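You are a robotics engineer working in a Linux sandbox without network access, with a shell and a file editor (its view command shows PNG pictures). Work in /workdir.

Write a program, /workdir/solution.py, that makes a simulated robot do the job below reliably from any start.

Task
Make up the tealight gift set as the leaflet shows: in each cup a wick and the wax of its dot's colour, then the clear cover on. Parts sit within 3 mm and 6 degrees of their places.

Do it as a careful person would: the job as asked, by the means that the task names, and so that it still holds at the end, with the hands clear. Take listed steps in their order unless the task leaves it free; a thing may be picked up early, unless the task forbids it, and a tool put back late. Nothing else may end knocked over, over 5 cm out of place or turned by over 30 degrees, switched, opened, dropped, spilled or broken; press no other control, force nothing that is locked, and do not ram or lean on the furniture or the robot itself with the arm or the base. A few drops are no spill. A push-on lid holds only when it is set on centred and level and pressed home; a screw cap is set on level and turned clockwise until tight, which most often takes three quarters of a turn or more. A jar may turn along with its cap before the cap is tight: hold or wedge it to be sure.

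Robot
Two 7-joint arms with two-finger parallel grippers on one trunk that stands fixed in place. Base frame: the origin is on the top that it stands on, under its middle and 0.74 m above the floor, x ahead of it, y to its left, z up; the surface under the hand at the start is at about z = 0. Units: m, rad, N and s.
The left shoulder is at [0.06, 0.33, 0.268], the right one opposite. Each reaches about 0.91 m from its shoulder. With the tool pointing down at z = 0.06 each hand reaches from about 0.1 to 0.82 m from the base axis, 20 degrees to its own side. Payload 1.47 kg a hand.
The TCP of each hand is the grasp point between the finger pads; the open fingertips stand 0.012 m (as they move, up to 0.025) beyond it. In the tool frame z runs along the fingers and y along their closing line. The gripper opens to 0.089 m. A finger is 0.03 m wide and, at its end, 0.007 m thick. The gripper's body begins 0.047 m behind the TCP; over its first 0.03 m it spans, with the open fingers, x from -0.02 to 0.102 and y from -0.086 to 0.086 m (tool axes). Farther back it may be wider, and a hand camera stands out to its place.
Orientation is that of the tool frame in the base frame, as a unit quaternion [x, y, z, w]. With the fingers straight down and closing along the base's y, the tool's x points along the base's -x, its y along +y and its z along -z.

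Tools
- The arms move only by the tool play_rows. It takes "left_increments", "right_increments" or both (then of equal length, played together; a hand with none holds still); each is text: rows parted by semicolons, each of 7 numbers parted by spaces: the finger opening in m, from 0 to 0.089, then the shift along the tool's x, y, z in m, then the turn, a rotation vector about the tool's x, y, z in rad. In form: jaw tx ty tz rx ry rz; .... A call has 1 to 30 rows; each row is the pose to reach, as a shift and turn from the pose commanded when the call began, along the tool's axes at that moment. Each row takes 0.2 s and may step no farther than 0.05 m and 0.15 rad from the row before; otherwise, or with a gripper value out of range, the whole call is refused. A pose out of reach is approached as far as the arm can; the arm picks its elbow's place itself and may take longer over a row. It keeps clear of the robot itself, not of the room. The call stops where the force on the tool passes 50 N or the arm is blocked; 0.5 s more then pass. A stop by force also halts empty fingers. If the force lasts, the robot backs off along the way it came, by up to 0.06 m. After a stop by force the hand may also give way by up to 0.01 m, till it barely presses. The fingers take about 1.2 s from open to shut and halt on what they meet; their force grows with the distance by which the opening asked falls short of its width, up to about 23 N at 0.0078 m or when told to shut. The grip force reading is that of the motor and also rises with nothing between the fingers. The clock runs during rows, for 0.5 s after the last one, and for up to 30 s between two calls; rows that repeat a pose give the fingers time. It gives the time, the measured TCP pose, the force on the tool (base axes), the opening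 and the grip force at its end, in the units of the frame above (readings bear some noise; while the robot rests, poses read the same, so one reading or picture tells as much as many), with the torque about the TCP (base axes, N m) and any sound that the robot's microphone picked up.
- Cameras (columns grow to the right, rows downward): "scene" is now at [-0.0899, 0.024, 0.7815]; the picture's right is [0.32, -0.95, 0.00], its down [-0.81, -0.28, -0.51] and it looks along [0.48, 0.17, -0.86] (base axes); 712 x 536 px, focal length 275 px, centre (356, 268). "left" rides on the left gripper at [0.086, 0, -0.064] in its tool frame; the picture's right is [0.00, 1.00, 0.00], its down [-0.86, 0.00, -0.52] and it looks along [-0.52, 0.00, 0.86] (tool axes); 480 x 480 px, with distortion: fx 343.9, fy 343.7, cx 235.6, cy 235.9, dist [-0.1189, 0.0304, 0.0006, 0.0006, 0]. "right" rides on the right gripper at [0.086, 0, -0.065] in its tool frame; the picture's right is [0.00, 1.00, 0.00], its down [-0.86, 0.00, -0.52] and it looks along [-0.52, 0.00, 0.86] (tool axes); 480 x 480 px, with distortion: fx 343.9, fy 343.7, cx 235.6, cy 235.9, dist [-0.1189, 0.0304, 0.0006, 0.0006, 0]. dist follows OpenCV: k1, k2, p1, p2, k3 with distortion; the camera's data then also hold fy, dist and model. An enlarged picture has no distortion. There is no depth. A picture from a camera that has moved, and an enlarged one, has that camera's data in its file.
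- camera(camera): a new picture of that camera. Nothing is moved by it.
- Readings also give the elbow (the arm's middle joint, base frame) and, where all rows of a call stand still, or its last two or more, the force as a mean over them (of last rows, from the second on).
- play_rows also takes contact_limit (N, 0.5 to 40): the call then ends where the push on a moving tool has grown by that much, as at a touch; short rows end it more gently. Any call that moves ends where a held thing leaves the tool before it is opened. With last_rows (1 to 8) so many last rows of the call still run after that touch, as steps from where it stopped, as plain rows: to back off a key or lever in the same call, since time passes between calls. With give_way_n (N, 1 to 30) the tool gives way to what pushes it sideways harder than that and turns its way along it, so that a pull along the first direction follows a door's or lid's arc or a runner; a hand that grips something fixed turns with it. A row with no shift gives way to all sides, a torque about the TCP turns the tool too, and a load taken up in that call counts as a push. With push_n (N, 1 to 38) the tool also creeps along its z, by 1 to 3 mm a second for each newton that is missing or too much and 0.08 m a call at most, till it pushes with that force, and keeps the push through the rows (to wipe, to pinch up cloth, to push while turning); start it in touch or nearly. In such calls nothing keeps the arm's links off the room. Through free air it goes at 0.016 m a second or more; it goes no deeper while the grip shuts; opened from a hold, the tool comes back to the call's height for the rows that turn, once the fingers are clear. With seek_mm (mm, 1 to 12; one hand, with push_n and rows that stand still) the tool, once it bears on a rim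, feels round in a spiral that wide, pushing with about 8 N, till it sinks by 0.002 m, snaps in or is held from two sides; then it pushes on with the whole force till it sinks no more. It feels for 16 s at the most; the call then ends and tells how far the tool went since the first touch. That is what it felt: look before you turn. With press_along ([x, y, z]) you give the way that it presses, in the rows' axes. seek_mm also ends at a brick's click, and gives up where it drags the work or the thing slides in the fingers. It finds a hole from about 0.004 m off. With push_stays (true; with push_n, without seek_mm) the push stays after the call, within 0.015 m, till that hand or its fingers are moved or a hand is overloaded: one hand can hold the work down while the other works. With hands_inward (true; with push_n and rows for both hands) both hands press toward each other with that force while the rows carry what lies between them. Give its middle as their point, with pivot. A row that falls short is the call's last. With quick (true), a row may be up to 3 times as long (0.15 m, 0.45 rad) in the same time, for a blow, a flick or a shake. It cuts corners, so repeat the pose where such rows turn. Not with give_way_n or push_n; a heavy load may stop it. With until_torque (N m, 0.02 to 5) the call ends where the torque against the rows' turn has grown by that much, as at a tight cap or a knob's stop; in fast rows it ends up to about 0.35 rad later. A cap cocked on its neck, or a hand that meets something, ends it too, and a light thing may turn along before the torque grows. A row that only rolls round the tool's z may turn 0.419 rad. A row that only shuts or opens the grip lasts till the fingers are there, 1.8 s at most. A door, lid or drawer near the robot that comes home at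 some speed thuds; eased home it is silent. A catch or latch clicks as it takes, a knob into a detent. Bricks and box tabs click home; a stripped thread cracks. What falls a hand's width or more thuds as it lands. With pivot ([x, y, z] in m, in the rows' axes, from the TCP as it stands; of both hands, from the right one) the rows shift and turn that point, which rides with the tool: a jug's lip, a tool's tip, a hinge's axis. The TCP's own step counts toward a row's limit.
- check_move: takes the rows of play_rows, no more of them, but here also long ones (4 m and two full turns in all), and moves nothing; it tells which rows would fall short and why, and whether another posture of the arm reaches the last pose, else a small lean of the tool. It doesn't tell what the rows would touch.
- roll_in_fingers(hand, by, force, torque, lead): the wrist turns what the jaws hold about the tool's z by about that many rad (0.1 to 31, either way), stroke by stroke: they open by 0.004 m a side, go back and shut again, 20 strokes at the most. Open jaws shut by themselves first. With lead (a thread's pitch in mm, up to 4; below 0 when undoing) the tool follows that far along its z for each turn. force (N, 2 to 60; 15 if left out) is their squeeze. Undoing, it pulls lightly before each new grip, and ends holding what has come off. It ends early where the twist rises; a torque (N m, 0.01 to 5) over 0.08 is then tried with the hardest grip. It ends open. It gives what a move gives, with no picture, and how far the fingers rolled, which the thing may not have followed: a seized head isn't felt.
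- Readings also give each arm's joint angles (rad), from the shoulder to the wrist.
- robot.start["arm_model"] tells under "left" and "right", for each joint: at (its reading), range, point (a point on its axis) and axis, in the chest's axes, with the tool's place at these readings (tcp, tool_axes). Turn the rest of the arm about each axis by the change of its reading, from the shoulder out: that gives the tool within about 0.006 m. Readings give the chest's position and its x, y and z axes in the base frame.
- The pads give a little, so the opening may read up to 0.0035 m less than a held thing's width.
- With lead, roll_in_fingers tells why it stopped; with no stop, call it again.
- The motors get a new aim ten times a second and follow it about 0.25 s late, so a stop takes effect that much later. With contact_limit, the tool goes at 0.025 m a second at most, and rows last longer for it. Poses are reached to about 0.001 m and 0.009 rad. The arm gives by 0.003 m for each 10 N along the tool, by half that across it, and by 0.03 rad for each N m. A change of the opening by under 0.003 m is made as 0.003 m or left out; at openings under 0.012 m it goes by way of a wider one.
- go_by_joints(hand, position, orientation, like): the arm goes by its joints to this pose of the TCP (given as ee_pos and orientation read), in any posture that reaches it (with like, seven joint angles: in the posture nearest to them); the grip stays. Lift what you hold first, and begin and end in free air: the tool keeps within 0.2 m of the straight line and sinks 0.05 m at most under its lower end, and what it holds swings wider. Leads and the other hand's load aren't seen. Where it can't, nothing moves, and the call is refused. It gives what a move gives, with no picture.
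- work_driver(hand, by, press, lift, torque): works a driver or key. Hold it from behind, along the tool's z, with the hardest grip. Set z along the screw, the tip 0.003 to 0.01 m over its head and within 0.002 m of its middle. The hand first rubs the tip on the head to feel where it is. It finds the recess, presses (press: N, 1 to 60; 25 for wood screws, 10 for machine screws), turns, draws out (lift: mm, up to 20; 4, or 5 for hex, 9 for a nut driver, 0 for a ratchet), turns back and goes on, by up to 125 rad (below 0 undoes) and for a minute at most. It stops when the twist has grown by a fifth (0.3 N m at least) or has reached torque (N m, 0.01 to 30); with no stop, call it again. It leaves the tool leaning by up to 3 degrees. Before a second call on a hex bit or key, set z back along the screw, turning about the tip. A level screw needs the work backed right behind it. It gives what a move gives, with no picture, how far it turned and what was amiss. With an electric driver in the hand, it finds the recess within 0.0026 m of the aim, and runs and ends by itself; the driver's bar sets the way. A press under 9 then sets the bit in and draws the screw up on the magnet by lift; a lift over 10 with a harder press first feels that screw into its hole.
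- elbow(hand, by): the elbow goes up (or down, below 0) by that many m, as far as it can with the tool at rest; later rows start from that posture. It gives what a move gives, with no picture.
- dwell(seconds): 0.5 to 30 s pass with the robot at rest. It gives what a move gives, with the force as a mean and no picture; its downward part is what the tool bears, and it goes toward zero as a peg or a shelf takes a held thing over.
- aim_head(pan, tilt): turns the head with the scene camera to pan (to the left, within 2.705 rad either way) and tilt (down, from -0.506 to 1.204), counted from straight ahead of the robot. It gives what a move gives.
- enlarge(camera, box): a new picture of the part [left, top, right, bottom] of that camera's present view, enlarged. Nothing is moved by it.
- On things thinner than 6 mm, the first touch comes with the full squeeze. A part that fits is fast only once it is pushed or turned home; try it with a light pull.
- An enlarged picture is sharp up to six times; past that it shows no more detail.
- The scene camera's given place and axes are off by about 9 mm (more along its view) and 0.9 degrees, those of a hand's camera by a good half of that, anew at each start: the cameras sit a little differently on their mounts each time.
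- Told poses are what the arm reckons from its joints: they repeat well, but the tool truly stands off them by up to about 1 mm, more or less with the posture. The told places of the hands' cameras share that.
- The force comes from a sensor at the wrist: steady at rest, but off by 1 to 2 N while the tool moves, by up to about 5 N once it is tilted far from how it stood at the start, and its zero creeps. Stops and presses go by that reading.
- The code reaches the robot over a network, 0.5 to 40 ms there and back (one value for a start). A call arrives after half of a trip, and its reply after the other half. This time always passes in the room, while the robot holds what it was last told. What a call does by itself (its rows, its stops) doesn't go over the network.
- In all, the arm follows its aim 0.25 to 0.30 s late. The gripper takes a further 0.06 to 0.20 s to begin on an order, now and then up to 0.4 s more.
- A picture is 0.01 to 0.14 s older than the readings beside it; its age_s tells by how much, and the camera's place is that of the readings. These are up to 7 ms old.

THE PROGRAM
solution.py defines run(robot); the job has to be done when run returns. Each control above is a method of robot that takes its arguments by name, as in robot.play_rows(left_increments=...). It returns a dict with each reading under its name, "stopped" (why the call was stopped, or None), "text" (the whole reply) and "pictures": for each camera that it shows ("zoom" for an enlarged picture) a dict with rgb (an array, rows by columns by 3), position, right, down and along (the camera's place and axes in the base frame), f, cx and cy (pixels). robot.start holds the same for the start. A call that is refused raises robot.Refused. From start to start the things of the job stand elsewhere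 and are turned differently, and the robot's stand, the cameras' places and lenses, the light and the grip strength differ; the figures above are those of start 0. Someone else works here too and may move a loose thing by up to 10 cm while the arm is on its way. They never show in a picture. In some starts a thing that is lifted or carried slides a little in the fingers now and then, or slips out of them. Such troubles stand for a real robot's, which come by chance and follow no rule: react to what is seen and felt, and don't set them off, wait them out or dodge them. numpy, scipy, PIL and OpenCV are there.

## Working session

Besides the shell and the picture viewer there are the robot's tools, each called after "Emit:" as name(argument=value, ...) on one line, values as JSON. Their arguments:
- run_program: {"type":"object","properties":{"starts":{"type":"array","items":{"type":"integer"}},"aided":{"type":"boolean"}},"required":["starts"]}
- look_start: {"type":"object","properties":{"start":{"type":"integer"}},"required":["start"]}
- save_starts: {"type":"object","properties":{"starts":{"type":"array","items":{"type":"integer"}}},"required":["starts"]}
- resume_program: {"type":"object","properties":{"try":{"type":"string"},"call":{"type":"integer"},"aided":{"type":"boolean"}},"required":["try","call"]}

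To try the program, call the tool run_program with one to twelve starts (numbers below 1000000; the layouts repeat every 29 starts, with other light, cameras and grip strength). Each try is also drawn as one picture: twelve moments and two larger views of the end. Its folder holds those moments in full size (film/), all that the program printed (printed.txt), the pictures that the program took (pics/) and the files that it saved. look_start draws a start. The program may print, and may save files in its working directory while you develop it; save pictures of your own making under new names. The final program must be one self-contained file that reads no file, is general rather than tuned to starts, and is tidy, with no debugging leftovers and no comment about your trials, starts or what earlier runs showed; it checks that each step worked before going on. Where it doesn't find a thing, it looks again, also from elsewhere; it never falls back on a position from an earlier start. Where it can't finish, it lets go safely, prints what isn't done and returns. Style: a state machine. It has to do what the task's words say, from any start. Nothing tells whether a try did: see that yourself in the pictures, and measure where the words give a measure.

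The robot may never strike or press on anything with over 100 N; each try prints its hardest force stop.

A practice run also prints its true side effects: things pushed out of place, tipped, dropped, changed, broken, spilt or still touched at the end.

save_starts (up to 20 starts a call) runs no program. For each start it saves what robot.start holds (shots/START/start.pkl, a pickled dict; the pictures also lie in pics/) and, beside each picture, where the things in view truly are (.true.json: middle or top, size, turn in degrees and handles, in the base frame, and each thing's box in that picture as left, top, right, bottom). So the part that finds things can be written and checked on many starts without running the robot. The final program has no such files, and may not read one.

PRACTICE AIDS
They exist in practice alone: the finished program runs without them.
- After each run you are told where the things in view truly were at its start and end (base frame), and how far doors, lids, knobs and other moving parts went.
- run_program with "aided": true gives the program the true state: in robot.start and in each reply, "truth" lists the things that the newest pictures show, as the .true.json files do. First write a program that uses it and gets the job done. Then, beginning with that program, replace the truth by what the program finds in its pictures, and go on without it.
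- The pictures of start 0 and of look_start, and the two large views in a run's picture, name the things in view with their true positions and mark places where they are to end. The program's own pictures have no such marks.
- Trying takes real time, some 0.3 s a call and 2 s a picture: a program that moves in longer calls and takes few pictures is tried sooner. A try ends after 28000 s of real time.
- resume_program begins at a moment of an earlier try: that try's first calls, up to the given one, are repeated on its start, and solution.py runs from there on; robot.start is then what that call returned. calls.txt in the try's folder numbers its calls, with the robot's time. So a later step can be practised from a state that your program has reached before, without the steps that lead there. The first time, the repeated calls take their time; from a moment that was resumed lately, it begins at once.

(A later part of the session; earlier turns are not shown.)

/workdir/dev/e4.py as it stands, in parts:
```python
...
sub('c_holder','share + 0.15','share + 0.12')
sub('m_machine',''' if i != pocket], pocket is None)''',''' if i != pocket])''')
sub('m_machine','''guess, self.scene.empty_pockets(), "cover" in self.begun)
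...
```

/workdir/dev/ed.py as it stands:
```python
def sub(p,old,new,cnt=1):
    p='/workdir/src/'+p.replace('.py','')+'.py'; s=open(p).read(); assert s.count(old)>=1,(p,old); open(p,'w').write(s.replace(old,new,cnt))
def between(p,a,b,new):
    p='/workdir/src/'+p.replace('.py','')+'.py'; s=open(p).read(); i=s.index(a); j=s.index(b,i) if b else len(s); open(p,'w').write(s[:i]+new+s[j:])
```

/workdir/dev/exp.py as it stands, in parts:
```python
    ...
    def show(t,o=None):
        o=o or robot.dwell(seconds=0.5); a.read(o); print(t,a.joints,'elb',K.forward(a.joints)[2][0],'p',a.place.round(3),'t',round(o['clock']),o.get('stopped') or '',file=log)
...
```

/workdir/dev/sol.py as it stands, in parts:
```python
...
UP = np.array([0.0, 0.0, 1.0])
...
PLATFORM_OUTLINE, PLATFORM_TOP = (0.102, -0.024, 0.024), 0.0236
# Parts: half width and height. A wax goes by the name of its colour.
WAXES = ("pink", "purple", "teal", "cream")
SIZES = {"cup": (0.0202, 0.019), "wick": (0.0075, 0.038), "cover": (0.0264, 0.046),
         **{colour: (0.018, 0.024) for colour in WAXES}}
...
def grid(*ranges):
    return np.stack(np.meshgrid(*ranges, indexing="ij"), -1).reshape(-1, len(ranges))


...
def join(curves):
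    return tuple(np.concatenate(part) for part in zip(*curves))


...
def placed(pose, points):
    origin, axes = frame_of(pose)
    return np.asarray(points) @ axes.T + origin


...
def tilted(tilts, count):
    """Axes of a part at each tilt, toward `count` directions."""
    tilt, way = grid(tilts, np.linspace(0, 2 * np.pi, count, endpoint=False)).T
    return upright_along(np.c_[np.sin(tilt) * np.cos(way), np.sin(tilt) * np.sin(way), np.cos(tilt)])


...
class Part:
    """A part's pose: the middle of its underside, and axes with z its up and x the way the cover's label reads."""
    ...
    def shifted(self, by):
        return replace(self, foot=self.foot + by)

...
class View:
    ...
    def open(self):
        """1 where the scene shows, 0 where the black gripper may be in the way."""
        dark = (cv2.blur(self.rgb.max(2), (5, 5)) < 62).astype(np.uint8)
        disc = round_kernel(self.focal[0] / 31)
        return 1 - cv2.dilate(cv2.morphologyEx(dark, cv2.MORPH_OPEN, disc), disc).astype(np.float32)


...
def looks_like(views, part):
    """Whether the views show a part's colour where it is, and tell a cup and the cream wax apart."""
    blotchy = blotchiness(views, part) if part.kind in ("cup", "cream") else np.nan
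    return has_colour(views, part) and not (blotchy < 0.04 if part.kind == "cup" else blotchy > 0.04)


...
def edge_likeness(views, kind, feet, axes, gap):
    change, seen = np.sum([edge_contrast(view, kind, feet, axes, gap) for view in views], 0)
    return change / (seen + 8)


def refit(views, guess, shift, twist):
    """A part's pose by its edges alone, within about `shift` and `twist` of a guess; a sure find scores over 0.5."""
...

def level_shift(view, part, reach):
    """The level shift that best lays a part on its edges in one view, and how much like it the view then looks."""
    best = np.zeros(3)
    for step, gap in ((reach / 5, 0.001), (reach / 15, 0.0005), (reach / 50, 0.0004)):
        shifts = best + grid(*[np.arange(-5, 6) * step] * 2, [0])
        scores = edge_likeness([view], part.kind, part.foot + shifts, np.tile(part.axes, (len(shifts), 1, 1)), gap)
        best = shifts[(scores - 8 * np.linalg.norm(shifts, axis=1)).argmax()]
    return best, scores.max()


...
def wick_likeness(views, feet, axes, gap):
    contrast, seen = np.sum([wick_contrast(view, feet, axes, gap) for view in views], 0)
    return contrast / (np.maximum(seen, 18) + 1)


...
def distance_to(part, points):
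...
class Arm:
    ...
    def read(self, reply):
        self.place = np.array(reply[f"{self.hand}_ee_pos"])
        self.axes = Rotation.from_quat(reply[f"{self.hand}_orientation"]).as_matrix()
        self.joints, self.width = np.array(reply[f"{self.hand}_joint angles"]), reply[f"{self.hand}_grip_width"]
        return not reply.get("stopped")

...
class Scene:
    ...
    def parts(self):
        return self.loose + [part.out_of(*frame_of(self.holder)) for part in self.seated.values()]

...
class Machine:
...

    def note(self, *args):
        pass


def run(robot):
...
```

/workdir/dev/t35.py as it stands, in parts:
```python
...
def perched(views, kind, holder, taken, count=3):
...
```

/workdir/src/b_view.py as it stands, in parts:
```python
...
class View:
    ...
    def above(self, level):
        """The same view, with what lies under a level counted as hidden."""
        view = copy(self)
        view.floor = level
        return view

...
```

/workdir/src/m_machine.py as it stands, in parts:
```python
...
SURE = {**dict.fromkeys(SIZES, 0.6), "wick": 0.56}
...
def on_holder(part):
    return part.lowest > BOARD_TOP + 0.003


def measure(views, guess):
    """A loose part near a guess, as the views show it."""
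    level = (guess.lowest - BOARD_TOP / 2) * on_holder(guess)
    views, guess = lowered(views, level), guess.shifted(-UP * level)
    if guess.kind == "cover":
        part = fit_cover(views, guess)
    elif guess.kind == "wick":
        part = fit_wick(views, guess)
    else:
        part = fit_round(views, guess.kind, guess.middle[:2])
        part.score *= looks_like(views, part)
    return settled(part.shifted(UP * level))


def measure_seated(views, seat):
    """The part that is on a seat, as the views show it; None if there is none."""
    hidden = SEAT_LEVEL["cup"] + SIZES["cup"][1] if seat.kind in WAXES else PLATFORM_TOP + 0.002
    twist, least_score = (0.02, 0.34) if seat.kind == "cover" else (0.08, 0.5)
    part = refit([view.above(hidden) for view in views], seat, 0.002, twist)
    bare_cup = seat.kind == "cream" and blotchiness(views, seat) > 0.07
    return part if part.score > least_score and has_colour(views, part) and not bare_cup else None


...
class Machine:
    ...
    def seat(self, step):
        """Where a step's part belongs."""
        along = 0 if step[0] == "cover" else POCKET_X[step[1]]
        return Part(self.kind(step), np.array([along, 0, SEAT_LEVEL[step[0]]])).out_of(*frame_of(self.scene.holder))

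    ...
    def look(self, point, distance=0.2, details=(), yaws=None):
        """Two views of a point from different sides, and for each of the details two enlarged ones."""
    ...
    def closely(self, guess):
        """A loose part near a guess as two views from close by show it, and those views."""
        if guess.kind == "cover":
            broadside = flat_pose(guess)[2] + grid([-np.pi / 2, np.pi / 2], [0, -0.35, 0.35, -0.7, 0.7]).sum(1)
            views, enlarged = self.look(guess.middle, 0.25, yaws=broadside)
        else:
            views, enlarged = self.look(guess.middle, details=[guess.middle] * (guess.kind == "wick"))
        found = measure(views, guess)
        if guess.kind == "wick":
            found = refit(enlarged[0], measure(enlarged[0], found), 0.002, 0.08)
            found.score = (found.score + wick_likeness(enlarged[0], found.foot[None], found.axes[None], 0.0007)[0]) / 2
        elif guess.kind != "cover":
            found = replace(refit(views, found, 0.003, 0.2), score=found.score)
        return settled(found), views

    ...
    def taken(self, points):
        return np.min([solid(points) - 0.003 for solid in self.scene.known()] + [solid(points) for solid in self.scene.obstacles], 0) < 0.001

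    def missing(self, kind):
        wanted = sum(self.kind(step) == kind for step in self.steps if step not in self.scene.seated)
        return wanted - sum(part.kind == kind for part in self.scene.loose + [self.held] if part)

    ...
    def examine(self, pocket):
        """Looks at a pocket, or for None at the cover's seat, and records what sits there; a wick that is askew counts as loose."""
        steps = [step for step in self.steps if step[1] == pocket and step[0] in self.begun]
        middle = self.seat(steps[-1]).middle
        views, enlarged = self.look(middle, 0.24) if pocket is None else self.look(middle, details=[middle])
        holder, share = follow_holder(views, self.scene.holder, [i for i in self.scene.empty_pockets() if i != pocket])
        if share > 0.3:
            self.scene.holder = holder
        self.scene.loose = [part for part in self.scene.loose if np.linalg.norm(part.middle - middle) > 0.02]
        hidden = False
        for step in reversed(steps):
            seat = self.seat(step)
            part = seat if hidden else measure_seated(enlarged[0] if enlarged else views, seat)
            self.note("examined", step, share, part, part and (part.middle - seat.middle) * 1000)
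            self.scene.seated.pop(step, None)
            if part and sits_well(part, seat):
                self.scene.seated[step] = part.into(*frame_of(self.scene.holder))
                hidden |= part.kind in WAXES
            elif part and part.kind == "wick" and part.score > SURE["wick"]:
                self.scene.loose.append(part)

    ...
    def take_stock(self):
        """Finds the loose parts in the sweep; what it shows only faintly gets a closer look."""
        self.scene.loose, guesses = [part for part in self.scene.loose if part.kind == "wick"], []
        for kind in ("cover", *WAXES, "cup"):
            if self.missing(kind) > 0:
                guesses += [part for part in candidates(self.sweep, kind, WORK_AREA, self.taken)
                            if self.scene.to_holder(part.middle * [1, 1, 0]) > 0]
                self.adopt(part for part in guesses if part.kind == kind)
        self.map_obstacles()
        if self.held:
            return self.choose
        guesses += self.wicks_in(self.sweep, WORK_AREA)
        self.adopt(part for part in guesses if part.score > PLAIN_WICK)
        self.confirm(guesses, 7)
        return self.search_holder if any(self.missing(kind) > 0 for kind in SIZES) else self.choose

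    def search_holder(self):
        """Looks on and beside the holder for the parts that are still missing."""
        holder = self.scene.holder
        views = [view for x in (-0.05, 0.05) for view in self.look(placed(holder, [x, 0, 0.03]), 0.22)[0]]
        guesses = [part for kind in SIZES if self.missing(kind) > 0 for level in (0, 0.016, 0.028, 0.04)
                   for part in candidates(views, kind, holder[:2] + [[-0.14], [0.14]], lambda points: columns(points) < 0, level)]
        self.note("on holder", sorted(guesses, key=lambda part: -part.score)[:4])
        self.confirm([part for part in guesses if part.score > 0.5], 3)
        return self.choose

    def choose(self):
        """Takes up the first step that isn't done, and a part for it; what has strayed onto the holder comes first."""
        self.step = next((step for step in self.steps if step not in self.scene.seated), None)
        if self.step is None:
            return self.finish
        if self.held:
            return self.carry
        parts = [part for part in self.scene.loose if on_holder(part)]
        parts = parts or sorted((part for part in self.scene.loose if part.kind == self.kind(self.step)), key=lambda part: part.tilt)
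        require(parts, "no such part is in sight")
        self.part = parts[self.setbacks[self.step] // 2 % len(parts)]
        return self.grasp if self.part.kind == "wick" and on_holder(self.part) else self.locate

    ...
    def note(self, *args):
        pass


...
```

```bash
cd /workdir/dev; python3 - <<'EOF'
from ed import *
sub('e_edges','''def level_shift(''','''def perched(views, kind, holder, taken):
    """A few guesses at a pale round part that stands on the holder, level or askew; there only its edges show."""
    axes = np.concatenate([[np.eye(3)], tilted([0.3], 8)])
    middles = placed(holder, grid(np.arange(-0.105, 0.106, 0.003), np.arange(-0.03, 0.025, 0.003), [0.032, 0.045]))
    middles = middles[~taken(middles)]
    feet = middles - axes[:, None, :, 2] * SIZES[kind][1] / 2
    scores = np.array([edge_likeness(views, kind, f, np.tile(a, (len(f), 1, 1)), 0.0015) for f, a in zip(feet, axes)])
    for _ in range(3):
        tilt, spot = np.unravel_index(scores.argmax(), scores.shape)
        yield Part(kind, feet[tilt, spot], axes[tilt])
        scores[:, np.linalg.norm(middles - middles[spot], axis=1) < 0.02] = 0


def level_shift(''')
sub('m_machine','''    """A loose part near a guess, as the views show it."""
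''','''    """A loose part near a guess, as the views show it."""
    if guess.kind in PALE and on_holder(guess):
        part = refit([view.above(PLATFORM_TOP) for view in views], guess, 0.005, 0.3)
        return replace(part, score=part.score * looks_like(views, part))
''')
sub('m_machine','''    twist, least_score = (0.02, 0.34) if seat.kind == "cover" else (0.08, 0.5)
    part = refit([view.above(hidden) for view in views], seat, 0.002, twist)
''','''    least_score = {"cover": 0.34, "cup": 0.6}.get(seat.kind, 0.5)
    part = refit([view.above(hidden) for view in views], seat, 0.002, 0.02 if seat.kind == "cover" else 0.08)
    if seat.kind == "cup" and part.score < least_score:
        part = measure(views, seat.shifted(UP * 0.005))
''')
sub('m_machine','''            views, enlarged = self.look(guess.middle, details=[guess.middle] * (guess.kind == "wick"))
        found = measure(views, guess)
        if guess.kind == "wick":
            found = refit(enlarged[0], measure(enlarged[0], found), 0.002, 0.08)
            found.score = (found.score + wick_likeness(enlarged[0], found.foot[None], found.axes[None], 0.0007)[0]) / 2
''','''            faint = guess.kind == "wick" or guess.kind in PALE and on_holder(guess)
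            views, enlarged = self.look(guess.middle, details=[guess.middle] * faint)
        found = measure(views, guess)
        if guess.kind == "wick":
            found = refit(enlarged[0], measure(enlarged[0], found), 0.002, 0.08)
            found.score = (found.score + wick_likeness(enlarged[0], found.foot[None], found.axes[None], 0.0007)[0]) / 2
        elif enlarged:
            found = measure(enlarged[0], found)
''')
sub('m_machine','''records what sits there; a wick that is askew counts as loose."""''','''records what sits there; a cup or wick that is askew counts as loose."""''')
sub('m_machine','''            elif part and part.kind == "wick" and part.score > SURE["wick"]:''','''            elif part and step[0] in ("cup", "wick") and part.score > SURE[part.kind]:''')
sub('m_machine','''[part for part in self.scene.loose if part.kind == "wick"], []''','''[part for part in self.scene.loose if part.kind == "wick" or on_holder(part)], []''')
sub('m_machine','''        self.note("on holder", sorted(guesses''','''        guesses += [measure(views, guess) for kind in PALE if self.missing(kind) > 0
                    for guess in perched(views, kind, holder, self.taken_by_parts)]
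        self.note("on holder", sorted(guesses''')
sub('m_machine','''        return self.grasp if self.part.kind == "wick" and on_holder(self.part) else self.locate''','''        return self.grasp if self.part.kind in ("cup", "wick") and on_holder(self.part) else self.locate''')
sub('m_machine','''    def missing(self, kind):''','''    def taken_by_parts(self, points):
        return np.any([np.zeros(len(points))] + [distance_to(part, points) < 0.006 for part in self.scene.parts() if part.kind != "wick"], 0)

    def missing(self, kind):''')
sub('a_head','''WAXES = ("pink", "purple", "teal", "cream")
''','''WAXES, PALE = ("pink", "purple", "teal", "cream"), ("cup", "cream")
''')
sub('d_parts','''if part.kind in ("cup", "cream") else''','''if part.kind in PALE else''')
EOF
grep -h "examined ('cup'" ../runs/0{16,18,20,24,25,26,28}*/log.txt | grep -o " s0\.[0-9]*" | sort | uniq -c | head -12; grep -n "def above" -A8 ../src/b_view.py
```

```text
    343  s0.00
      1  s0.69
      4  s0.70
      6  s0.71
      7  s0.73
      6  s0.74
     13  s0.75
      8  s0.76
     21  s0.77
     33  s0.78
     43  s0.79
     57  s0.80
35:    def above(self, level):
36-        """The same view, with what lies under a level counted as hidden."""
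37-        view = copy(self)
38-        view.floor = level
39-        return view
40-
41-    def without(self, points):
42-        """The same view, with the hull of these points counted as hidden."""
43-        view = copy(self)
```

```bash
cd /workdir; cat > dev/build.py <<'EOF'
import glob,sys,re
parts=sorted(glob.glob('/workdir/src/[a-y]_*.py'))
txt=''.join(open(p).read() for p in parts)
open('/workdir/dev/sol.py','w').write(txt)
if sys.argv[1:]==['-']:
    txt=re.sub(r'(?m)^ *self\.note\(.*\)\n','',txt).replace('\n    def note(self, *args):\n        pass\n','')
    assert 'note(' not in txt; compile(txt,'s','exec')
    open('/workdir/solution.py','w').write(txt)
elif len(sys.argv)>1:
    open('/workdir/solution.py','w').write(txt+''.join(open(p).read() for p in sys.argv[1:]))
EOF
python3 dev/build.py -; wc -l solution.py; tail -12 solution.py; python3 - <<'EOF'
import ast,re
s=open('/workdir/solution.py').read(); t=ast.parse(s)
names=set()
for n in ast.walk(t):
    if isinstance(n,(ast.FunctionDef,ast.ClassDef)): names.add(n.name)
    if isinstance(n,(ast.Import,ast.ImportFrom)): names|={a.asname or a.name for a in n.names}
for n in t.body:
    if isinstance(n,ast.Assign):
        for x in ast.walk(n.targets[0]):
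            if isinstance(x,ast.Name): names.add(x.id)
print([n for n in names if len(re.findall(r'\b'+n+r'\b',s))<2])
for f in ast.walk(t):
    if isinstance(f,ast.FunctionDef):
        st={x.id for x in ast.walk(f) if isinstance(x,ast.Name) and isinstance(x.ctx,ast.Store)}|{a.arg for a in f.args.args}
        ld={x.id for x in ast.walk(f) if isinstance(x,ast.Name) and isinstance(x.ctx,ast.Load)}
        if st-ld-{'_','self'}: print(f.name,st-ld-{'_','self'})
print(max(len(l) for l in s.split('\n')))
EOF
```

```text
2253 solution.py
        return then

    def finish(self):
        """Sets down what is still held and takes the hand away."""
        if self.held:
            self.set_down()
        places, axes = np.array([[0.3, 0.3, 0.32]]), pointing(np.pi)[None]
        self.travel(self.planner.easiest(places, axes, np.zeros(1)))


def run(robot):
    Machine(robot).run()
[]
149
```

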